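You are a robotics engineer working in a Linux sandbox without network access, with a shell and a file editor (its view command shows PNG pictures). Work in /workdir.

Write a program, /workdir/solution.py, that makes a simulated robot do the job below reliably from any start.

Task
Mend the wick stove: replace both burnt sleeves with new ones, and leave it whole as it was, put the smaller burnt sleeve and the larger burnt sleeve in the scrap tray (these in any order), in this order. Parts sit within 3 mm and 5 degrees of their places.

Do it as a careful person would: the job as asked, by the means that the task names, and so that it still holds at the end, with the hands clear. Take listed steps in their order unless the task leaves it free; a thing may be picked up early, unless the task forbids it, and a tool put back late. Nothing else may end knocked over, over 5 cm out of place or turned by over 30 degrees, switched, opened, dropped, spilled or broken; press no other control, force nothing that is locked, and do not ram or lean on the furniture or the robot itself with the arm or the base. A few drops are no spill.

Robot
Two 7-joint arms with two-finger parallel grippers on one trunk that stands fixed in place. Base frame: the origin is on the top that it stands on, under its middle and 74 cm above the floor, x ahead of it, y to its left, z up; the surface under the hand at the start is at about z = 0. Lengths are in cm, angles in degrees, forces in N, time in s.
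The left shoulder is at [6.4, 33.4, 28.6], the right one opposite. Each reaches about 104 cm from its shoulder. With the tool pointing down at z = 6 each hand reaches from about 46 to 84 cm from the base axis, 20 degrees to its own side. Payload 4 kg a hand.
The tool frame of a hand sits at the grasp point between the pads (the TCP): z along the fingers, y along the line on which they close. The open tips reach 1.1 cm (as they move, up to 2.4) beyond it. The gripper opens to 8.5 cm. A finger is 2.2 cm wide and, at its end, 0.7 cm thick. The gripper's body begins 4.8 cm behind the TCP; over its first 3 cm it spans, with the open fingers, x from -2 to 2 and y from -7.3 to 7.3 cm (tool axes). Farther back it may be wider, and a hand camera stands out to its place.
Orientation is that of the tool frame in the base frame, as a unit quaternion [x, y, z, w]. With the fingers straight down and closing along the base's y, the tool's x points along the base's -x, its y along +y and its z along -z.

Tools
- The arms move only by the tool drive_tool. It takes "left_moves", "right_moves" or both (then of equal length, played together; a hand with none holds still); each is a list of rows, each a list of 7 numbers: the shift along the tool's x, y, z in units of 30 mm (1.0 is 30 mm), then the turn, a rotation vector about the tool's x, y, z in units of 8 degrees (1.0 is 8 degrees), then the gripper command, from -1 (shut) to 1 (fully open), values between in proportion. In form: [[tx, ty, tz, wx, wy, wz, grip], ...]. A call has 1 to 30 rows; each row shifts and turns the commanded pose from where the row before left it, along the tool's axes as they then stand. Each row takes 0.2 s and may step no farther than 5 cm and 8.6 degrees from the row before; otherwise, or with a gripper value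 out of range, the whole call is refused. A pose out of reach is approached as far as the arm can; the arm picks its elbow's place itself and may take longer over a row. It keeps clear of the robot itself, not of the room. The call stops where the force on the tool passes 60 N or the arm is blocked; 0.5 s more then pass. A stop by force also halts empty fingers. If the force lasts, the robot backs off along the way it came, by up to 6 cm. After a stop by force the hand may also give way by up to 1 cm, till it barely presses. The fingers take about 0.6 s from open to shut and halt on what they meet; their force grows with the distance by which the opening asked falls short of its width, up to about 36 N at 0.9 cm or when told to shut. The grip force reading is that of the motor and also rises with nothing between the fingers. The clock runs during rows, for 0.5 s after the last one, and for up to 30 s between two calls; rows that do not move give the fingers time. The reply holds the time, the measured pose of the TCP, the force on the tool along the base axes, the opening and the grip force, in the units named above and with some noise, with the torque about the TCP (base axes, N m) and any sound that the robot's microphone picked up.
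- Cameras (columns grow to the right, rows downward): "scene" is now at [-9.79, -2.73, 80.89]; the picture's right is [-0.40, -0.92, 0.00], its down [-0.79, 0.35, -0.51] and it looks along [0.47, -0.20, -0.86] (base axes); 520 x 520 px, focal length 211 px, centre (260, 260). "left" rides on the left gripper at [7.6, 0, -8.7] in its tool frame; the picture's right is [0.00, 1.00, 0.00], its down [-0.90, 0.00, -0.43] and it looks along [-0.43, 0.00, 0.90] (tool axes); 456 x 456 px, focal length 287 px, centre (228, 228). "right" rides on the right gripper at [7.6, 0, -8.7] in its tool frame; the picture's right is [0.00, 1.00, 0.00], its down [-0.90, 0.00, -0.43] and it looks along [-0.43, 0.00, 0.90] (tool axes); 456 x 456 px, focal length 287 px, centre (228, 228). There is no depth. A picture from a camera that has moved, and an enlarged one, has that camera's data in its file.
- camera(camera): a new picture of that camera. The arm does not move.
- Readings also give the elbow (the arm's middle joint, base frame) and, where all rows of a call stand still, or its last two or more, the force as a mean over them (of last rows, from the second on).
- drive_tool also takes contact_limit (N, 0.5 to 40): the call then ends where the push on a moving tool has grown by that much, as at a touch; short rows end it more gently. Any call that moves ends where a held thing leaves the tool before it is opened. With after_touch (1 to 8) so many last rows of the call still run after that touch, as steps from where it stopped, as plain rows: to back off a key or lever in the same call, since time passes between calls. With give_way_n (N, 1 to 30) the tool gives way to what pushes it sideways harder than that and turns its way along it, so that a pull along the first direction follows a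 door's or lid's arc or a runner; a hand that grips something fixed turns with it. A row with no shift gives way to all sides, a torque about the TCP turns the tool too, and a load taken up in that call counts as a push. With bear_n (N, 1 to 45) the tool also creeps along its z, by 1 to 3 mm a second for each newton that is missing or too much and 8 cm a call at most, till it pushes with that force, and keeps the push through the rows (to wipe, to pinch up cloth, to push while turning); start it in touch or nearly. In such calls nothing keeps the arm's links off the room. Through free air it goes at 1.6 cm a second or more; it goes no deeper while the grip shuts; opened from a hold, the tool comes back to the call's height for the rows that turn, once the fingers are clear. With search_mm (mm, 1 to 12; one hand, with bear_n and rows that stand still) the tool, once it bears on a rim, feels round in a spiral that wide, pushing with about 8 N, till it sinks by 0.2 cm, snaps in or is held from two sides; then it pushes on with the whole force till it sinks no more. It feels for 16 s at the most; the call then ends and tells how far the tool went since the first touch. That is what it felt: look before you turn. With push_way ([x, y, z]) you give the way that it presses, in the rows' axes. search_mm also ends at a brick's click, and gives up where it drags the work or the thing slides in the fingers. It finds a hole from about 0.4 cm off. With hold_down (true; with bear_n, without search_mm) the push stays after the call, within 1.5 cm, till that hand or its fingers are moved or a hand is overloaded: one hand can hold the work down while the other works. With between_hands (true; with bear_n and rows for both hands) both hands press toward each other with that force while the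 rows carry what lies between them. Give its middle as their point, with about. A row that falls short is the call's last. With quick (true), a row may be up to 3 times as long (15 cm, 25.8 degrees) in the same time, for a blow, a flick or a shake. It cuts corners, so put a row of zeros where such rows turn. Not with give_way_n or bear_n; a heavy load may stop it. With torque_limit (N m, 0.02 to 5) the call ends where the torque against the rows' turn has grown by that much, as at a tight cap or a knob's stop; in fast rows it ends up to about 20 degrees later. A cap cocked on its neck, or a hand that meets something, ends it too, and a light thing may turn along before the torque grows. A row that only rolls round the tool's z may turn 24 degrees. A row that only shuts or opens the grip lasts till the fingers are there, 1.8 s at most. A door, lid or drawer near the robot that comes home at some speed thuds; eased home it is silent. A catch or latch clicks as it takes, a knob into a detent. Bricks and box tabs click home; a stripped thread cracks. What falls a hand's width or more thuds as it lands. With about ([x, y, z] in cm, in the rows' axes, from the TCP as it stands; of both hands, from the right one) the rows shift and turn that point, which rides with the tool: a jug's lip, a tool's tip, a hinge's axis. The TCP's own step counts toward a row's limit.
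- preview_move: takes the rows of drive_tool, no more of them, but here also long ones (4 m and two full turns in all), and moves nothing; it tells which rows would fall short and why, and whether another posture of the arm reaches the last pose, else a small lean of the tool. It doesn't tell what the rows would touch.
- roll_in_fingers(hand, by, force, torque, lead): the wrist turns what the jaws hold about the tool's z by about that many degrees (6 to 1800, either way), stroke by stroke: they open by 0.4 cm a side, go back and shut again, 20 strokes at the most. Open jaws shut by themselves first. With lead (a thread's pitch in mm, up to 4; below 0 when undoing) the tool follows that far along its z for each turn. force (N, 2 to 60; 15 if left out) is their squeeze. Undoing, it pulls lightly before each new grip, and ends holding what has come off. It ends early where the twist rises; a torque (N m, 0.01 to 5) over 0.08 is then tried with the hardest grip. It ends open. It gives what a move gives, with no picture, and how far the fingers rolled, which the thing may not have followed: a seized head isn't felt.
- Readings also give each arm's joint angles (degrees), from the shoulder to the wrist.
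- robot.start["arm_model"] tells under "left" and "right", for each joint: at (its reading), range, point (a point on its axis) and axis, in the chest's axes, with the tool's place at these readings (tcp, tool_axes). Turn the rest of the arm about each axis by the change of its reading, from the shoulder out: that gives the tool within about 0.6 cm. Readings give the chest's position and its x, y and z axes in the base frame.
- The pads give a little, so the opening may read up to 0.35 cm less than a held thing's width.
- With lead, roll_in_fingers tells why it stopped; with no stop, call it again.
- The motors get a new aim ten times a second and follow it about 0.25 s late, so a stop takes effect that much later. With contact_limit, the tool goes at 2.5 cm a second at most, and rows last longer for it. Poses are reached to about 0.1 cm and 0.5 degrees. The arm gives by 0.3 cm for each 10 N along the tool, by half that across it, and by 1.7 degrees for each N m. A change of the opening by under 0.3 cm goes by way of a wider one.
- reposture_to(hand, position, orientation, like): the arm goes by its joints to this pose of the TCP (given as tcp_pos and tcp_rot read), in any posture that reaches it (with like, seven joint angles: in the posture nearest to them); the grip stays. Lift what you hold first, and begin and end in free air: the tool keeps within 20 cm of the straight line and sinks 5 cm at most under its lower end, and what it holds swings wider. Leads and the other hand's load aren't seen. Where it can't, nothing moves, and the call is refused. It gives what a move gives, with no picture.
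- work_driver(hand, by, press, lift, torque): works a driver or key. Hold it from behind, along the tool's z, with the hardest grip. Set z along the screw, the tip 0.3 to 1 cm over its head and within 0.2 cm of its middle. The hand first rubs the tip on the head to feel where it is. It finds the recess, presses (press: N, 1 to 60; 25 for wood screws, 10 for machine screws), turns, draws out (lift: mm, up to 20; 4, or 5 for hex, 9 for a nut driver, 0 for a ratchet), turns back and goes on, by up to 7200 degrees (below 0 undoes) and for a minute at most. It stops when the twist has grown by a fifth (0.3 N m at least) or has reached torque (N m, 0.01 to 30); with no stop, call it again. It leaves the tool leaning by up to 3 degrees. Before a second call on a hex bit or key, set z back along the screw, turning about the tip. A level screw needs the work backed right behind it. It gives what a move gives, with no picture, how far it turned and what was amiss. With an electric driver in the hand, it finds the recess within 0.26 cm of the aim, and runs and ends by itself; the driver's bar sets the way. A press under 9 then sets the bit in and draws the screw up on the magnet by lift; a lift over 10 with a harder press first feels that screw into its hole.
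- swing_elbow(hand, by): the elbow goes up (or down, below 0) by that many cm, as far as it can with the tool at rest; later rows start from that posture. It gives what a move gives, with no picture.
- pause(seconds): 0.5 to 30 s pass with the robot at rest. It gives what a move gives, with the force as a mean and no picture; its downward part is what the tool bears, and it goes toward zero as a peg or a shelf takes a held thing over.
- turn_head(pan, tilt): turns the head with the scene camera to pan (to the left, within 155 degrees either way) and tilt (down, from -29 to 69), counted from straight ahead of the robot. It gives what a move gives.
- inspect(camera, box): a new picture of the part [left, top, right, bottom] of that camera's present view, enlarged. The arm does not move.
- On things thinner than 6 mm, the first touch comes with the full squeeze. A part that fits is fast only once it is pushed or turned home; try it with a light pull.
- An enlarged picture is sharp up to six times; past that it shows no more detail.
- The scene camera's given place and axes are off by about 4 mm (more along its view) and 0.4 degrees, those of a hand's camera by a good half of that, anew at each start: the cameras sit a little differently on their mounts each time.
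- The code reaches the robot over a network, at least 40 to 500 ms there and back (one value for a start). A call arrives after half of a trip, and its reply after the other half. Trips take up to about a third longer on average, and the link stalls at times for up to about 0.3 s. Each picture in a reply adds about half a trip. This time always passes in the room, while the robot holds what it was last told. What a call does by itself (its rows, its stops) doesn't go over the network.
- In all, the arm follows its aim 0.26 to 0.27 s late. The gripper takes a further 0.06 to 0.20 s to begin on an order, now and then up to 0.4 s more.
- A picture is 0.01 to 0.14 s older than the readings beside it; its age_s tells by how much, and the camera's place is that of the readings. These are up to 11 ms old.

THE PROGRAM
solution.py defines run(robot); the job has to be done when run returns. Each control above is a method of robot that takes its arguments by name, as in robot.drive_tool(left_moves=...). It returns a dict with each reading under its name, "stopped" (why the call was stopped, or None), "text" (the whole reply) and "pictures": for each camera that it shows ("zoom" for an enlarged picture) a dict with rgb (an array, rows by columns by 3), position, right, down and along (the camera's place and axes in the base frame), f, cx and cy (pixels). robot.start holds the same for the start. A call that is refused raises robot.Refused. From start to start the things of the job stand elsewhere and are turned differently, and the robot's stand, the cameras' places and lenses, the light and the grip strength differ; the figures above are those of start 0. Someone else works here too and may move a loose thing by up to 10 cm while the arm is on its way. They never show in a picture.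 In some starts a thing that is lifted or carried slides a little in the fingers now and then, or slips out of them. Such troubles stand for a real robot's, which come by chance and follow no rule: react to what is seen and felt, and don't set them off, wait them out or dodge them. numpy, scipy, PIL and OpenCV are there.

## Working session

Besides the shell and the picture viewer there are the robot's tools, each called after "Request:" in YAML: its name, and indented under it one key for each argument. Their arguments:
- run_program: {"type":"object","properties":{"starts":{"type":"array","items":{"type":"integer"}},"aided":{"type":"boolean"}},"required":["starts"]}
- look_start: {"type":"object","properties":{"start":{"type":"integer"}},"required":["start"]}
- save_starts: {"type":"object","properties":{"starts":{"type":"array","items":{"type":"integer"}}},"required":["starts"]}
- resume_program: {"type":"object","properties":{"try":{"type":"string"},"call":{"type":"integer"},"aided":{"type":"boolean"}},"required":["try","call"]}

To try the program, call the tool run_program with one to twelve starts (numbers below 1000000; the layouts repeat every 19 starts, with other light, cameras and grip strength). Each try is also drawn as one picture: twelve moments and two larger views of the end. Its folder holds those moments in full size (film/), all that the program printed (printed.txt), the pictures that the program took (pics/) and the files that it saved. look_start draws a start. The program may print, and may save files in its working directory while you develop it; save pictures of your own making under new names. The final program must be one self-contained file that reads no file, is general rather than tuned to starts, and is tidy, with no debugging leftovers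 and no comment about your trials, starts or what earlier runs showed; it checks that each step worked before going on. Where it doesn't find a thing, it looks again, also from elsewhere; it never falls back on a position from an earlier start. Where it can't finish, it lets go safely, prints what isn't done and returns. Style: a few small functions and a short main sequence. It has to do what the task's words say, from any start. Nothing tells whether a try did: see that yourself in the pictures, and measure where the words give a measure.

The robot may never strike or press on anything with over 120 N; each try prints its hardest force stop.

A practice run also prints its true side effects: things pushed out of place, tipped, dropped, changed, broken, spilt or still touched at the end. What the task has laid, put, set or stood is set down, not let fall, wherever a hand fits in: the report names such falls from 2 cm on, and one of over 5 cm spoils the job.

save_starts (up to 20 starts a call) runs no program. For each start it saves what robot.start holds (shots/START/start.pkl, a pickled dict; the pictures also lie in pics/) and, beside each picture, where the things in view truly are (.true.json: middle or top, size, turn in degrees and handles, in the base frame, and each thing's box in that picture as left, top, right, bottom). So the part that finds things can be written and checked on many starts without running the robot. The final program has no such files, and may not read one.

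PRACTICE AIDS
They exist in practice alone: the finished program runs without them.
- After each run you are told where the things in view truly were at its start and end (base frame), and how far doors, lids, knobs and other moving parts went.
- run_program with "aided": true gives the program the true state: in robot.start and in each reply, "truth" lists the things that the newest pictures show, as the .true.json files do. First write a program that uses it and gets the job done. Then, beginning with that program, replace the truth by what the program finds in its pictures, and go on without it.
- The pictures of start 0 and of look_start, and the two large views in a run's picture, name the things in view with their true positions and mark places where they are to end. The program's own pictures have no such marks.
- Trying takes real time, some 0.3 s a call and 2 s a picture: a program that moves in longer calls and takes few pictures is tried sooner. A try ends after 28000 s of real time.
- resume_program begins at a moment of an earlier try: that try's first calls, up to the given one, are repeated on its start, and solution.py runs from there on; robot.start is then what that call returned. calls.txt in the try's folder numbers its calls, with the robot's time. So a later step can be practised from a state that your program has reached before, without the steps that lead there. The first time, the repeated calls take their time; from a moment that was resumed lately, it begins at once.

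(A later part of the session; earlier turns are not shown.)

```bash
cd /workdir && wc -l dev/p1.py dev/p2.py dev/p3.py dev/hooks.py && cat dev/build.sh && cat dev/f.sh && cat dev/p1.py
```

```text
  410 dev/p1.py
  172 dev/p2.py
  730 dev/p3.py
  101 dev/hooks.py
 1413 total
cd /workdir; cat dev/p1.py dev/p2.py dev/p3.py > solution.py; [ "$1" = final ] || sed "s/^_DROPS=0/_DROPS=${1:-0}/" dev/hooks.py >> solution.py; python3 -m py_compile solution.py; rm -rf __pycache__
f () 
{ 
    awk -v a="#$2 " -v b="#$3 " 'index($0,a){p=1} p{print} index($0,b){exit}' runs/$1/log.txt | sed 's/^ *//; s/drive //; s/the commanded pose is now the measured one//' | grep -v camera | cut -c1-${4:-330}
}
"""Mend the wick stove: take it apart, fit the new sleeves, rebuild it, scrap the burnt ones.

Things are found by matching their outlines to the edges in the pictures.
Lengths are in cm, angles in degrees; a pose is a 4 x 4 matrix in the base frame.
"""
from dataclasses import dataclass, field, replace
from itertools import dropwhile, product
from operator import itemgetter

import cv2
import numpy as np
from numpy.linalg import inv, norm
from scipy import ndimage
from scipy.spatial.distance import cdist
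from scipy.spatial.transform import Rotation

UP = np.array([0.0, 0.0, 1.0])
FLIP = np.diag([1.0, -1.0, -1.0, 1.0])   # upside down; for the tool: fingers down, camera on the side of +x
score_of = itemgetter(0)


class Mishap(Exception):
    """A step did not work."""


# ---------------------------------------------------------------- poses

def pose(x=0.0, y=0.0, z=0.0, yaw=0.0, pitch=0.0, roll=0.0):
    out = np.eye(4)
    out[:3, :3] = Rotation.from_euler("ZYX", [yaw, pitch, roll], degrees=True).as_matrix()
    out[:3, 3] = x, y, z
    return out


def moved(frame, by):
    out = frame.copy()
    out[:3, 3] += by
    return out


def turned(frame, step=15):
    return [frame @ pose(yaw=turn) for turn in np.arange(0, 360, step)]


def carry(frame, points):
    """Points given in a frame (or in each of a stack of frames), in the base frame."""
    return np.asarray(points) @ np.swapaxes(frame[..., :3, :3], -1, -2) + frame[..., None, :3, 3]


def heading(vector):
    return np.degrees(np.arctan2(vector[1], vector[0]))


def wrap(angle, period=360.0):
    return (angle + period / 2) % period - period / 2


def tilt(frame):
    return np.degrees(np.arccos(np.clip(frame[2, 2], -1, 1)))


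def apart(first, second):
    return norm((first - second)[:3, 3])


def spokes(angles):
    angles = np.radians(angles)
    return np.stack([np.cos(angles), np.sin(angles), 0 * angles], -1)


# ---------------------------------------------------------------- shapes

SHARP, CONTOUR, INNER = range(3)   # kinds of edges


def edges(point, tangent, face_a, face_b, kind=SHARP):
    """Edge samples: place, direction, the normals of both faces, and kind."""
    return np.stack(np.broadcast_arrays(point, tangent, face_a, face_b, kind), -2).reshape(-1, 5, 3)


def rim(radius, z, up=1, out=1, at=0.0, kind=SHARP):
    """A round edge between a flat face (up or down) and a wall (facing out or in)."""
    angles = np.linspace(0, 360, int(12 + 12 * radius), endpoint=False)
    return edges(at + radius * spokes(angles) + z * UP, spokes(angles + 90), up * UP, out * spokes(angles), kind)


def bulk(radius, z, at=0.0):
    """A ring that takes up room but shows no edge."""
    return rim(radius, z, 0, 0, at)


def flank(radius, low, high, at=0.0, spacing=0.45):
    angles = np.arange(0.0, 360, 10)[:, None]
    points = at + radius * spokes(angles) + np.arange(low + 0.2, high, spacing)[:, None] * UP
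    return edges(points, UP, spokes(angles - 5), spokes(angles + 5), CONTOUR)


def ridges(angle, start, end, half_width, z, up=1, out=1):
    """The two long edges of a level bar."""
    along, across = spokes(angle), np.array([[1], [-1]]) * spokes(angle + 90)
    points = np.arange(start, end, 0.5)[:, None, None] * along + half_width * across + z * UP
    return edges(points, along, up * UP, out * across)


def grips(width, out, up, back, leans=(0, 6, -6, 12, -12, 20, -20)):
    """Ways to hold a thing: what the fingers close on, and the TCP's pose, leaned about a spot and drawn back."""
    return [(width, pose(out, 0, up, pitch=lean) @ pose(z=back) @ FLIP) for lean in leans]


@dataclass(eq=False)
class Shape:
    """A kind of thing; its origin is the middle of its foot."""
    edges: np.ndarray
    radius: float
    height: float
    grips: list                # ways to take it as it stands
    rescues: list = ()         # ways to take it after a fall
    falls: tuple = ()          # tilts near which it may then lie
    period: float = 0.0        # turn after which it looks the same, 0 if round
    brim: float = 0.0          # height of the widest part, if the two faces differ
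    seat: float = 0.0          # height of its foot in the whole stove
    slack: float = 0.0         # extra height at which it is carried, as it can slide far down the fingers
    least: float = 0.45        # agreement with a picture from which on it counts as seen

    @property
    def sure(self):
        """The agreement from which on no better match is looked for."""
        return 1.45 * self.least

    def lowest(self, place):
        return carry(place, self.edges[:, 0])[:, 2].min()

    def grounded(self, place, floor=0.0):
        return moved(place, (floor - self.lowest(place)) * UP)

    def flipped(self, place):
        """The pose upside down, with the widest part where it was."""
        return place @ pose(z=2 * (self.brim or self.height / 2)) @ FLIP


def sleeve(radius, height):
    lines, bore, leans = [flank(radius, 0, height)], radius - 0.12, (20, 0, -20, -35, -50, -62, -72, -80)
    for z, up in ((height, 1), (0, -1)):
        lines += [rim(radius, z, up), rim(bore, z, up, 0), rim(bore, z, -up * 2 * bore / height, -1, kind=INNER)]
    return Shape(np.vstack(lines), radius, height, grips(2 * radius, 0, height - 2, 0),
                 grips(2 * radius, 0, height - 2, 1, leans) + grips(2 * radius, 0, height - 0.8, 1.3, leans[4:]),
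                 falls=(2, 20, 45, 70, 90), seat=8.5, slack=2.2)


def pan_support():
    lines = []
    for z, up in ((0.8, 1), (0.0, -1)):
        lines += [rim(6.9, z, up), rim(6.0, z, up, out=-1)] + [rim(1.05, z, up, at=post) for post in POSTS]
    lines += [rim(0.48, 0.8, out=0, at=post) for post in POSTS]
    for angle in (0, 120, 240):
        lines += [ridges(angle, 2.2, 6.6, 0.4, 1.95), ridges(angle, 2.2, 5.8, 0.4, 0.85, up=-1)]
    return Shape(np.vstack(lines), 8.9, 2.0, grips(0.8, 3.1, 1.4, 1.3),
                 grips(0.8, 3.1, 1.4, 1.6, range(-60, 31, 10)) + grips(0.8, 3.6, 1.4, 2.9, (-120, -130, -140)),
                 falls=(2, 14, 28, 42, 58), period=120, brim=0.4, seat=19.6, least=0.36)


def flame_spreader():
    lines = [rim(2.9, 0.9), rim(2.9, 0.75, up=-1), rim(1.7, 0.35, -1, 0), bulk(1.7, 0),
             rim(0.6, 2.7, out=0), flank(0.7, 1.4, 2.6)]
    return Shape(np.vstack(lines), 2.9, 2.7, grips(1.4, 0, 2.7, 1.3),
                 grips(1.4, 0, 2.9, 1.4, range(-75, 31, 15)) + grips(5.8, 0, 0.8, 1, range(-140, -69, 10)),
                 falls=(2, 20, 38, 54, 68, 83), brim=0.82, seat=16.2)


def stove_body():
    lines = [rim(9.1, 2.6), rim(3.72, 9.05), rim(3.27, 9.05, out=-1), bulk(8.2, 3.7), bulk(6.5, 4.6), bulk(5, 5.2),
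             bulk(1, 1, FILLER_CAP), bulk(1.2, 1.2, WICK_KNOB)]
    for post in POSTS:
        lines += [flank(0.6, 5, 19.6, at=post, spacing=0.9), rim(0.6, 19.6, at=post), bulk(0.3, 20.8, post)]
    return Shape(np.vstack(lines), 9.6, 21.6, grips(0, 0, 22, 0, [0]), period=120, least=0.25)


def scrap_tray():
    lines = [ridges(0, -8, 8.1, 6.5, 2.6), ridges(90, -5, 5.1, 9.5, 2.6)]
    return Shape(np.vstack(lines), 11.0, 2.6, grips(0, 0, 11, 0, [0]), period=180, least=0.55)


POSTS = 7.8 * spokes(np.array([60.0, 180.0, 300.0]))
FILLER_CAP, WICK_KNOB = 6.8 * spokes(-68) + 4.8 * UP, 9 * spokes(-120) + 6.5 * UP
SMALL, LARGE = sleeve(2.0, 8.4), sleeve(3.0, 6.8)
SMALL_RIM = replace(SMALL, edges=np.vstack([rim(2.0, 8.4), rim(1.88, 8.4)]))
SUPPORT, SPREADER, BODY, TRAY = pan_support(), flame_spreader(), stove_body(), scrap_tray()


# ---------------------------------------------------------------- pictures

COLOURS = {"steel": ((-0.3, -0.3), (0.12, 0.3)), "rust": ((0.035, -0.1), (2.0, 0.8)),
           "brass": ((0.05, 0.45), (0.5, 3.5)), "warm": ((-0.1, 0.04), (0.8, 3.5)),
           "red": ((0.35, -0.2), (2.0, 0.5)), "any": ((-9, -9), (9, 9))}


class View:
    """A picture with its camera's pose, its edges, and the part that the robot does not hide."""

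    def __init__(self, picture, solids, mount=np.eye(4)):
        given = np.eye(4)
        given[:3] = np.column_stack([picture[key] for key in ("right", "down", "along", "position")])
        self.frame = given @ mount
        self.f, self.centre = picture["f"], np.array([picture["cx"], picture["cy"]]) - 0.5
        self.rgb = picture["rgb"].astype(np.float32)
        # Red over green and green over blue, as logarithms, without the colour cast.
        self.tints = -np.diff(np.log(cv2.GaussianBlur(self.rgb, (0, 0), 1.2) + 6))
        greys = self.tints[(abs(self.tints).max(2) < 0.25) & (self.rgb[..., 1] > 80)]
        self.tints -= np.median(greys, 0) if len(greys) else 0
        tone = cv2.GaussianBlur(np.sqrt(self.rgb + 8), (0, 0), 0.9)
        gx, gy = cv2.Scharr(tone, -1, 1, 0) / 32, cv2.Scharr(tone, -1, 0, 1) / 32
        # Edge direction (as a doubled angle) and edge energy.
        self.tensor = np.dstack([(gx * gx - gy * gy).sum(2), (2 * gx * gy).sum(2), (gx * gx + gy * gy).sum(2)])
        self.grain = 6 * np.median(self.tensor[..., 2]) + 0.004
        self.slant = self.tensor[..., :2] / (self.tensor[..., 2:] + self.grain)
        self.open = np.zeros(self.rgb.shape[:2], np.uint8)
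        self.open[2:-2, 2:-2] = 1
        for solid in solids:
            self.open[self.cover(solid)] = 0

    def project(self, points):
        local = (points - self.frame[:3, 3]) @ self.frame[:3, :3]
        return local[..., :2] / np.maximum(local[..., 2:], 0.5) * self.f + self.centre

    def level(self, pixels, height):
        """The points at a height that some pixels show."""
        rays = np.c_[(pixels - self.centre) / self.f, np.ones(len(pixels))] @ self.frame[:3, :3].T
        return self.frame[:3, 3] + rays * (height - self.frame[2, 3]) / np.minimum(rays[:, 2:], -0.01)

    def cover(self, points):
        """The pixels inside the hull of some points."""
        mask = np.zeros_like(self.open)
        points = points[(points - self.frame[:3, 3]) @ self.frame[:3, 2] > 0.5]
        if len(points):
            cv2.fillConvexPoly(mask, cv2.convexHull(np.rint(self.project(points)).astype(np.int32)), 1)
        return mask > 0

    def outline(self, shape, place):
        """The shape's edge samples that face the camera or show through a tube, as two ends of short strokes."""
        point, tangent, face_a, face_b, kind = shape.edges.transpose(1, 0, 2)
        sight = (inv(place) @ self.frame)[:3, 3] - point
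        a, b = (sight * face_a).sum(1), (sight * face_b).sum(1)
        through = a.clip(0) * b > (sight[:, :2] ** 2).sum(1)
        shown = np.choose(kind[:, 0].astype(int), [np.maximum(a, b) > 0, a * b < 0, through])
        shown &= norm(np.cross(sight, tangent), axis=1) > 0.17 * norm(sight, axis=1)
        return point[shown], (point + 0.02 * tangent)[shown]

    def strokes(self, outline, places):
        """Pixels and unit normals of an outline."""
        start, end = (self.project(carry(places, points)) for points in outline)
        way = (end - start) / (norm(end - start, axis=-1, keepdims=True) + 1e-9)
        return start, way[..., ::-1] * [1, -1]

    def agreement(self, shape, places, samples=1000):
        """How well the picture's edges follow the shape (0 to 1), for each of some similar poses."""
        outline = np.array(self.outline(shape, places[len(places) // 2]))
        chosen = np.linspace(0, outline.shape[1] - 1, min(samples, outline.shape[1])).astype(int)
        pixels, normals = self.strokes(outline[:, chosen], places)
        seen = sample(self.open, pixels, cv2.INTER_NEAREST)
        along = np.maximum((sample(self.slant, pixels) * doubled(normals)).sum(-1), 0)
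        thin, wide = np.linalg.eigvalsh(np.cov(pixels[0].T))   # a flat thing seen edge on would match any line
        return min(8 * thin / wide, 1) * (along ** 2 * seen).sum(-1) / np.maximum(seen.sum(-1), 0.6 * seen.shape[-1])

    def nearest_edges(self, outline, place, reach):
        """For each outline sample: the edge found within reach pixels, its normal and its weight."""
        pixels, normals = self.strokes(outline, place)
        steps = np.arange(-reach, reach + 0.1, 0.2)
        probes = pixels[:, None] + steps[:, None] * normals[:, None]
        tensor = sample(self.tensor, probes, cv2.INTER_CUBIC)
        power = np.maximum((tensor[..., :2] * doubled(normals)[:, None]).sum(-1), 0)
        peaks = (power == ndimage.maximum_filter1d(power, 9, mode="nearest")) & (power > 0.6 * tensor[..., 2])
        peaks[:, [0, -1]] = False
        power = power * peaks * sample(self.open, probes, cv2.INTER_NEAREST)
        trust = power / (power + 2 * self.grain)
        best = np.arange(len(pixels)), np.argmax(trust * power ** 0.12 * np.exp(-(steps / reach) ** 2), 1)
        return probes[best], normals, trust[best]

    def tint(self, shape, place):
        """The tint of the warmer part of what lies inside the outline."""
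        inside = self.cover(carry(place, self.outline(shape, place)[0])) & (self.open > 0)
        return np.percentile(self.tints[inside], 75, axis=0) if inside.any() else np.full(2, np.nan)


def looks(tints, colour):
    low, high = COLOURS[colour]
    return ((low < tints) & (tints < high)).all(-1)


def sample(image, pixels, method=cv2.INTER_LINEAR):
    return cv2.remap(image, np.clip(pixels, -9, 9999).astype(np.float32), None, method)


def doubled(normals):
    x, y = normals[..., 0], normals[..., 1]
    return np.stack([x * x - y * y, 2 * x * y], -1)


def fit(views, shape, model, spread):
    """The numbers x that lay the shape on each view's edges; model(x) gives its pose for each view."""
    spread = np.asarray(spread, float)
    x = np.zeros(len(spread))
    for reach in (7, 5, 3.5, 2.5, 2):
        outlines = [view.outline(shape, place) for view, place in zip(views, model(x * spread))]
        found = [view.nearest_edges(outline, place, reach)
                 for view, outline, place in zip(views, outlines, model(x * spread))]
        targets, normals, trust = (np.concatenate(column) for column in zip(*found))

        def misses(y):
            pixels = [view.project(carry(place, outline[0]))
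                      for view, outline, place in zip(views, outlines, model(y * spread))]
            return ((np.vstack(pixels) - targets) * normals).sum(1)

        miss, step = misses(x), 0 * x
        slope = np.column_stack([(misses(x + 1e-3 * unit) - miss) / 1e-3 for unit in np.eye(len(x))])
        for _ in range(6):
            weighted = slope.T * trust / (1 + ((miss + slope @ step) / (0.3 * reach)) ** 2)
            step = -np.linalg.solve(weighted @ slope + np.eye(len(x)), weighted @ miss + x)
        x = x + step
    return x * spread


def refine(views, shape, place, loose=False):
    """The agreement in the two best of some views, and the pose fitted to them: along the table, or every way."""
    middle = pose(*carry(place, [shape.height / 2 * UP])[0])
    spread = [1, 1, 0.5, 5, 4, 4] if loose else [1, 1, 0, 5 * bool(shape.period)]

    def model(x):
        return [middle @ pose(*x) @ inv(middle) @ place] * len(views)

    fitted = model(fit(views, shape, model, spread))[0]
    return np.mean(sorted(view.agreement(shape, fitted[None])[0] for view in views)[-2:]), fitted


def scan(view, shape, colour, guesses, region):
    """In each tile of the picture, the likeliest shift of each guessed pose about a region of the table."""
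    corners = np.array(list(product(np.arange(0, len(view.rgb), 30.0), repeat=2)))
    pixels = corners[:, None] + list(product(np.arange(0, 30, 2.5), repeat=2))
    coloured = cv2.dilate(cv2.erode(view.open * looks(view.tints, colour), None), np.ones((21, 21)))
    for guess in guesses:
        middle = carry(guess, [shape.height / 2 * UP])[0]
        spots = view.level(pixels.reshape(-1, 2), middle[2]).reshape(len(corners), -1, 3)
        for shifts, wanted in zip(spots - middle, within(region, spots) & (sample(coloured, pixels) > 0)):
            if wanted.any():
                places = np.repeat(guess[None], wanted.sum(), 0)
                places[:, :3, 3] += shifts[wanted]
                scores = view.agreement(shape, places, samples=40 + 400 // len(guesses))
                yield scores.max(), places[scores.argmax()]


# ---------------------------------------------------------------- the table

CORNER = np.array([-60, -110])
CELLS = np.dstack([*(np.indices((170, 220)) + CORNER[:, None, None]), np.zeros((170, 220))])
STEPS = [step for step in product(range(-2, 3), repeat=2) if np.gcd(*step) < 2]


def distance_to(mask):
    return ndimage.distance_transform_edt(~mask)


def distance_from(point):
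    return norm(CELLS[..., :2] - point[:2], axis=-1)


def within(region, points):
    return sample(region.astype(np.uint8), points[..., 1::-1] - CORNER[::-1], cv2.INTER_NEAREST) > 0


def footprint(points):
    mask = np.zeros(CELLS.shape[:2], np.uint8)
    cv2.fillConvexPoly(mask, cv2.convexHull(np.rint(points[:, 1::-1] - CORNER[::-1]).astype(np.int32)), 1)
    return mask > 0


def way_costs(point, toll):
    """For each cell, the least sum of tolls on a way to a point."""
    cost = np.where(distance_from(point) < 0.8, 0, 1e6)
    for _ in range(90):
        cost = np.min([np.roll(cost, step, (0, 1)) + norm(step) * toll for step in STEPS], 0)
    return cost


def route(start, end, toll):
    """Points along the cheapest way between two points."""
    cost, cells = way_costs(end, toll), [np.rint(start[:2] - CORNER).astype(int)]
    while 0 < cost[tuple(cells[-1])] < 1e6:
        cells.append(min(cells[-1] + STEPS, key=lambda cell: (cost[tuple(cell)] - cost[tuple(cells[-1])])
                         / max(norm(cell - cells[-1]), 1)))
    points = np.array([start[:2], *(cells + CORNER)[1:-1], end[:2]])
    for _ in range(4):
        points[1:-1] = (points[:-2] + 2 * points[1:-1] + points[2:]) / 4
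    return points


def bare_table(view, likely):
    """The cells that a view shows as bare table: even, and one in colour with the likely cells."""
    pixels = view.project(CELLS)
    tone = np.log(cv2.GaussianBlur(view.rgb, (0, 0), 1.2) + 15)
    rough = cv2.morphologyEx(tone, cv2.MORPH_GRADIENT, np.ones((3, 3))).max(2) > 0.075
    blots, _ = ndimage.label(rough)
    rough &= np.bincount(blots.ravel())[blots] > 40
    even = sample(cv2.erode(view.open * ~rough, np.ones((3, 3))), pixels, cv2.INTER_NEAREST) > 0
    tint = sample(cv2.GaussianBlur(-np.diff(tone), (0, 0), 1.5), pixels)
    grey = even & (abs(tint).max(2) < 0.25)
    if (grey & likely).sum() < 30:
        return np.zeros_like(even)
    bare = grey & (norm(tint - np.median(tint[grey & likely], 0), axis=2) < 0.07)
    pieces, count = ndimage.label(distance_to(~bare) > 1.5)
    support = np.bincount(pieces[likely], minlength=count + 1)
    return bare & ndimage.binary_dilation((pieces > 0) & (support[pieces] >= 15), iterations=2)
```

```bash
cd /workdir && cat dev/p2.py && cat dev/hooks.py
```

```text
# ---------------------------------------------------------------- the robot

WRIST = np.array([0, 0, -31.0, 1])
FULL_OPEN = 8.5
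LINE_OF_SIGHT = (4.5, 0, -1.5, 1.5)      # a ball between the hand's camera and what it grips
BRACKET = np.array(list(product(np.linspace(0, 7.6, 9), np.linspace(-2.3, 2.3, 5), [11.0])))
MAST = np.vstack([bulk(2, 11 + 60 * share, at=-16 * share * spokes(0))[::4, 0] for share in np.linspace(0, 1, 20)])
TRUNK = np.vstack([bulk(5.2, 11)[:, 0], BRACKET, MAST])


def tool_pose(reading, side):
    out = pose(*reading[side + "_tcp_pos"])
    out[:3, :3] = Rotation.from_quat(reading[side + "_tcp_rot"]).as_matrix()
    return out


def upright(tool):
    return pose(*tool[:3, 3], heading(tool[:, 1]) + 90) @ FLIP


def finger_reach(gap):
    """How far the finger tips stand out beyond the TCP."""
    return np.sqrt(5.7 ** 2 - (gap / 2 - 0.6) ** 2) - 3.3


def gripper_solids(gap):
    """Corner points of the fingers, their links and the palm, in the tool frame."""
    tip, pad = finger_reach(gap), gap / 2
    profiles = [(1.15, [(pad, tip), (pad + 0.9, tip), (pad + 1.6, tip - 2.5), (pad + 1.6, tip - 5), (pad, tip - 5)]),
                (1.7, [(pad + 0.3, tip - 4.4), (pad + 2.0, tip - 4.4), (7.2, -7.5), (0.8, -7.5)]),
                (3.0, [(0, -6.0), (3.5, -6.0), (3.5, -7), (0, -7)])]
    return [np.array([(x, side * y, z) for x in (-half, half) for y, z in corners])
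            for half, corners in profiles for side in (1, -1)]


def hand_balls(gap):
    """Balls (x, y, z, radius in the tool frame) that fill the fingers, cameras and wrist."""
    paired = [(0, gap / 2 + 0.3, finger_reach(gap) - 1.1, 1.1), (0, gap / 2 + 0.9, -2.5, 1.4),
              (0, 5.3, -6.8, 2.1), (5.5, 3, -16, 2.5)]
    single = [(7.6, 0, -10, 2.5), (0, 0, -11, 4), (0, 0, -17, 4.7), (0, 0, -24, 5), (0, 0, -31, 6)]
    return np.array(single + [(x, side * y, z, r) for x, y, z, r in paired for side in (1, -1)])


def rows_between(start, end, step, opening):
    """Rows for drive_tool along a straight line."""
    change = inv(start) @ end
    turn = Rotation.from_matrix(change[:3, :3]).as_rotvec(degrees=True)
    count = int(max(norm(change[:3, 3]) / step, norm(turn) / 8)) + 1
    shifts = Rotation.from_rotvec(-np.outer(range(count), turn) / count, degrees=True).apply(change[:3, 3])
    return [[*map(float, np.r_[shift / 3, turn / 8] / count), 2 * opening / FULL_OPEN - 1] for shift in shifts]


class Hand:
    """One arm with its gripper and camera."""

    def __init__(self, robot, side):
        self.robot, self.side, self.reading = robot, side, robot.start
        models = robot.start["arm_model"]
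        self.shoulders = {name: np.add(models[name]["point"][1], robot.start["chest position"])
                          for name in ("left", "right")}
        self.shoulder = self.shoulders[side]
        self.roll_sign = -np.sign(np.dot(models[side]["axis"][6], self.pose[:3, 2]))
        self.opening, self.mount, self.aim = FULL_OPEN, np.eye(4), self.pose

    @property
    def pose(self):
        return tool_pose(self.reading, self.side)

    @property
    def gap(self):
        return self.reading[self.side + "_finger_gap"]

    @property
    def joints(self):
        return self.reading[self.side + "_joint angles"]

    def drive(self, rows, **limits):
        """Play rows; False if they were cut short."""
        for first in range(0, len(rows), 30):
            self.reading = self.robot.drive_tool(**{self.side + "_moves": rows[first:first + 30]}, **limits)
            if self.reading["stopped"] or "out of reach" in self.reading["text"]:
                self.aim = self.pose
                return False
        return True

    def move(self, *goals, step=3.2, **limits):
        """Go through some poses, making up for half of what the last move missed."""
        path, self.aim = [(self.pose + self.aim) / 2, *goals, goals[-1]], goals[-1]
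        return self.drive([row for leg in zip(path, path[1:]) for row in rows_between(*leg, step, self.opening)],
                          **limits)

    def feel(self, goal):
        """Go slowly, and stop at a touch that is felt twice."""
        return any(self.move(goal, step=0.5, contact_limit=3.5) for _ in range(2))

    def settle(self, goal):
        """Take out what is left of a move's error."""
        for _ in range(3):
            if norm((self.pose - goal)[:3] @ [0, 0, 4, 1]) < 0.12 or not self.move(goal, step=1.0):
                break

    def grip(self, opening):
        self.opening = float(opening)
        self.drive(rows_between(self.aim, self.aim, 1, self.opening) * 2)

    def untwist(self):
        """Raise the elbow if it has sagged to one side, and unwind the shoulder."""
        if abs(self.joints[4]) > 10 and tilt(self.pose @ FLIP) < 3:
            self.reading = self.robot.swing_elbow(hand=self.side, by=20)
            self.aim = self.pose
        if abs(self.joints[2]) > 100 and self.opening:
            self.move(self.leaned(moved(self.pose, max(36 - self.pose[2, 3], 0) * UP)))
            elbow, wrist, roll = self.joints[3], abs(self.joints[5]), self.joints[6]
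            like = [float(self.roll_sign * self.bearing(self.pose)), 180 - elbow - wrist, 0, elbow, 0, wrist, roll]
            self.reading = self.robot.reposture_to(hand=self.side, position=self.reading[self.side + "_tcp_pos"],
                                                   orientation=self.reading[self.side + "_tcp_rot"], like=like)
            self.aim = self.pose

    def stow(self):
        """Raise the hand out of the other arm's way."""
        plane = pose(*self.shoulder, self.bearing(self.pose))
        turn = heading(self.pose[:, 0]) - self.bearing(self.pose)
        self.move(*(plane @ pose(29, 0, 53, pitch=-pitch) @ pose(*WRIST[:3], turn) @ FLIP for pitch in (0, 55, 110)),
                  contact_limit=15)

    def bearing(self, place):
        return heading(place[:3, 3] - self.shoulder)

    def roll_to(self, goal):
        """The turn about the vertical that leads to goal, and about where the last joint then stands."""
        joint = self.roll_sign * self.joints[6]
        joint -= wrap(self.bearing(goal) - self.bearing(self.pose))
        end = wrap(joint + heading(goal[:, 1]) - heading(self.pose[:, 1]))
        return end - joint, end

    def overreach(self, goal):
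        """By how much the wrist would be too far from the shoulder (or, below 0, too near)."""
        span = norm((goal @ WRIST)[:3] - self.shoulder)
        return span - np.clip(span, 25.3, 71.0)

    def leaned(self, goal):
        """The pose, leaned about the TCP just enough to be in reach."""
        pivot = pose(*goal[:3, 3], self.bearing(goal))
        for _ in range(20):
            goal = pivot @ pose(pitch=-1.5 * np.sign(self.overreach(goal))) @ inv(pivot) @ goal
        return goal

    def arm_solids(self, camera):
        """Rough hulls of the robot's own parts, as far as they can hide things from that camera."""
        yield BRACKET
        ball = np.array([way / norm(way) for way in product((-1.0, 0.0, 1.0), repeat=3) if any(way)])
        for side, shoulder in self.shoulders.items():
            tool = tool_pose(self.reading, side)
            joints = [(*shoulder[:2], 2, 5.5), (*shoulder, 9), (*self.reading[side + "_elbow"], 9)]
            if side == camera:
                yield from (carry(tool, solid) for solid in gripper_solids(self.gap))
            else:
                joints += [(*(tool @ WRIST)[:3], 7), (*carry(tool, [-4 * UP])[0], 8.5)]
            for link in zip(joints, joints[1:]):
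                yield np.vstack([spot[:3] + spot[3] * ball for spot in np.linspace(*link, 8)])

    def picture(self, camera=None):
        camera = camera or self.side
        return self.robot.camera(camera=camera)["pictures"][camera], list(self.arm_solids(camera))

    def look(self):
        return View(*self.picture(), self.mount)

    def overview(self):
        return View(*self.picture("scene"))


# ======== development hooks
import pickle as _pk, time as _tm, traceback as _tb
_LOG=open('log.txt','w'); _REC=[]; _S={'n':0,'truth':None,'depth':0}
def _log(*a): _LOG.write(' '*_S['depth']+' '.join(map(str,a))+'\n'); _LOG.flush()
def _P(p):
    if isinstance(p,np.ndarray) and p.shape==(4,4): return '<%.2f %.2f %.2f|%.1f %.1f %.1f>'%(*p[:3,3],*Rotation.from_matrix(p[:3,:3]).as_euler('ZYX',degrees=True))
    if isinstance(p,Thing): return p.name
    if isinstance(p,float): return '%.2f'%p
    if isinstance(p,(list,tuple)): return '['+' '.join(_P(q) for q in p[:2])+']'
    if isinstance(p,(Bench,View,Hand,Shape)) or hasattr(p,'drive_tool'): return ''
    return getattr(p,'__name__',None) or str(p)[:60]
_DROPS=0
def _maybe_drop(s,n,k):
    b=_S.get('bench')
    if not(_DROPS and n=='drive_tool' and b and b.held and any(f.name=='glide' for f in _tb.extract_stack())) or askew(b): return k,False
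    if 'rng' not in _S: _S['rng']=np.random.default_rng(int(abs(sum(s.start['left_tcp_pos']+s.start['right_tcp_pos']))*100)); _S['due']=set(_S['rng'].choice(11,_DROPS,replace=False)); _S['carry']=-1
    if _S.get('last') is b.held.place: return k,False
    _S['last']=b.held.place; _S['carry']+=1
    if _S['carry'] not in _S['due']: return k,False
    key=b.hand.side+'_moves'; rows=k[key]; r=min(int(_S['rng'].integers(1,11)),len(rows)-3)
    print('TEST DROP #%d'%(_S['n']+1),b.held.name,r); _log('TEST DROP')
    return {key:rows[:r]+[row[:6]+[2*(b.held.width+1.0)/FULL_OPEN-1] for row in rows[r:r+5]]},True
class _Rob:
    def __init__(s,r): s._r=r; s.start=r.start; s.Refused=r.Refused; _REC.append(('start',{},s._strip(r.start)))
    def _strip(s,o):
        o=dict(o); o['pictures']={c:{**p,'rgb':cv2.imencode('.png',p['rgb'])[1]} for c,p in o.get('pictures',{}).items()}; return o
    def __getattr__(s,n):
        def f(**k):
            k,dropped=_maybe_drop(s,n,k); o=getattr(s._r,n)(**k)
            if dropped: o=dict(o,stopped='test')
            _REC.append((n,k,s._strip(o))); _S['n']+=1
            if o.get('pictures') and o.get('truth'): _S['truth']=o['truth']+(_S['truth'] or [])[:60]
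            h='left' if 'left_moves' in k or k.get('hand')=='left' else 'right'
            if 'clock' in o:
                ex=[x[:170] for x in o['text'].split('\n') if not x.startswith(('left_','right_','clock','chest','head','stops so')) and 'joints allow' not in x]
                _log('#%d'%_S['n'],n[:5],'t',o['clock'],_P(tool_pose(o,h)@FLIP),'F',*np.round(o[h+'_force']).astype(int),'gap',o[h+'_finger_gap'],'J',*np.round(o[h+'_joint angles']).astype(int),k.get('contact_limit',''),*['TOUCH' if 'as much as was asked' in x else '!! '+x for x in ex])
            else: _log('#%d'%_S['n'],n,k.get('camera',o['text'][:200]))
            return o
        return f
def _trace(holder,name,after=None):
    g=globals(); f=g.get(name) if holder is None else getattr(holder,name,None)
    if f is None: return
    def w(*a,**k):
        quiet=name in('sightings','recognise','take_step','spot','check_hold')
        if not quiet: _log('>',name,*map(_P,a))
        _S['depth']+=1
        try: o=f(*a,**k)
        except Mishap as e:
            if not hasattr(e,'seen'): e.seen=1; _log('MISHAP',e); print('mishap #%d'%_S['n'],e)
            raise
        finally: _S['depth']-=1
        if (o is not None or after) and not (name=='sightings' and (not o or _tb.extract_stack()[-2].name in('nearby','recognise'))): _log('<',name,_P(o),after(o,*a) if after else '')
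        return o
    w.__name__=name; w.__doc__=f.__doc__
    if holder is None: g[name]=w
    else: setattr(holder,name,w)
def _err(th,pl):
    T=[t for t in _S['truth'] or [] if 'centre' in t and t['name'] in th.name and ('sleeve' not in th.name or abs(min(t['size'])-2*th.shape.radius)<.3)]
    if not T: return ''
    return 'err %s tilt %s'%(np.round(carry(pl,[th.shape.height/2*UP])[0]-T[0]['centre'],2),T[0]['tilt'])
_trace(None,'search',lambda o,b,t:str(print('found #%d'%_S['n'],t.name,t.middle.round(),round(tilt(t.place)),_err(t,t.place))))
for _n in 'survey calibrate pick lower set_aside fit_in scrap draw_back take_stock take_step let_go travel'.split(): _trace(None,_n)
_trace(None,'spot',lambda o,b,t,*a:_P(t.place)+' %.2f '%_S['view'].agreement(t.shape,t.place[None])[0]+_err(t,t.place)+str((o or 0)>1.2 and print('moved #%d'%_S['n'],t.name,round(o,1)) or ''))
_lk=Hand.look
def _look(s): _S['view']=_lk(s); return _S['view']
Hand.look=_look
_ch=check_hold
def check_hold(b,*a):
    h=b.hold; o=_ch(b,*a); d=FLIP@b.hold@inv(FLIP@h)
    if norm((b.hold-h)[:3,3])>.35 or tilt(d)>5: print('slid #%d'%_S['n'],b.held.name,_P(d))
    return o
_trace(None,'recognise',lambda o,b,t,*a:t.name+' '+(_err(t,o[1]) if o[0] else ''))
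_trace(None,'sightings',lambda o,v,t,*a:t.name+(' tint %s %s'%(v.tint(t.shape,o[0][1]).round(2),_err(t,o[0][1])) if o else ''))
_trace(None,'check_hold',lambda o,b,*a:b.held.name+' '+_P(FLIP@b.hold)+' %.2f '%_S['view'].agreement(b.held.shape,(b.hand.pose@b.hold)[None])[0]+_err(b.held,b.hand.pose@b.hold))
_trace(None,'put_together',lambda o,b,*a:'yaw %.0f mount '%heading(b.stove.place[:,0])+_P(b.hand.mount) if b.hand else '')
_PATHS=[]; _PUT=[]
_gl=glide; _mv=Hand.move
def _move(s,*g,**k):
    b=_S.get('bench')
    if b and b.held and len(g)>2: _PATHS.append(np.array([(p@b.hold)[:3,3] for p in g])); _PUT.append(carry(g[-1]@b.hold,b.held.shape.edges[:,0])); _PUT.append(b.held.points)
    return _mv(s,*g,**k)
Hand.move=_move
_bi=Bench.__init__
def _init(s): _bi(s); _S['bench']=s
Bench.__init__=_init
def _map():
    b=_S['bench']; K=4; im=np.full(b.table.shape+(3,),90,'u1'); im[b.table]=230; im[b.unexplained(~b.table)]=30; im[b.unexplained(b.clutter)]=(150,220,250)
    im=cv2.resize(im,None,fx=K,fy=K,interpolation=0); px=lambda p:tuple(int(v) for v in (p[1::-1]-CORNER[::-1]+.5)*K)
    for pts in _PUT+[TRUNK]+[t.points for t in b.standing()]:
        for p in pts: cv2.circle(im,px(p),0,(120,0,120))
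    for w in _PATHS:
        for p,q in zip(w,w[1:]): cv2.line(im,px(p),px(q),(0,160,0) if p[2]<4 else (255,120,0) if p[2]<8 else (0,0,255),1,cv2.LINE_AA)
    cv2.imwrite('map.png',im[::-1,::-1][60:560,100:-60])
_run=run
def run(robot):
    t=_tm.process_time()
    try: _run(_Rob(robot))
    except Exception: _log(_tb.format_exc()); print(_tb.format_exc()[-600:])
    finally: _log('cpu',_tm.process_time()-t); _pk.dump(_REC,open('rec.pkl','wb')); _map()
```

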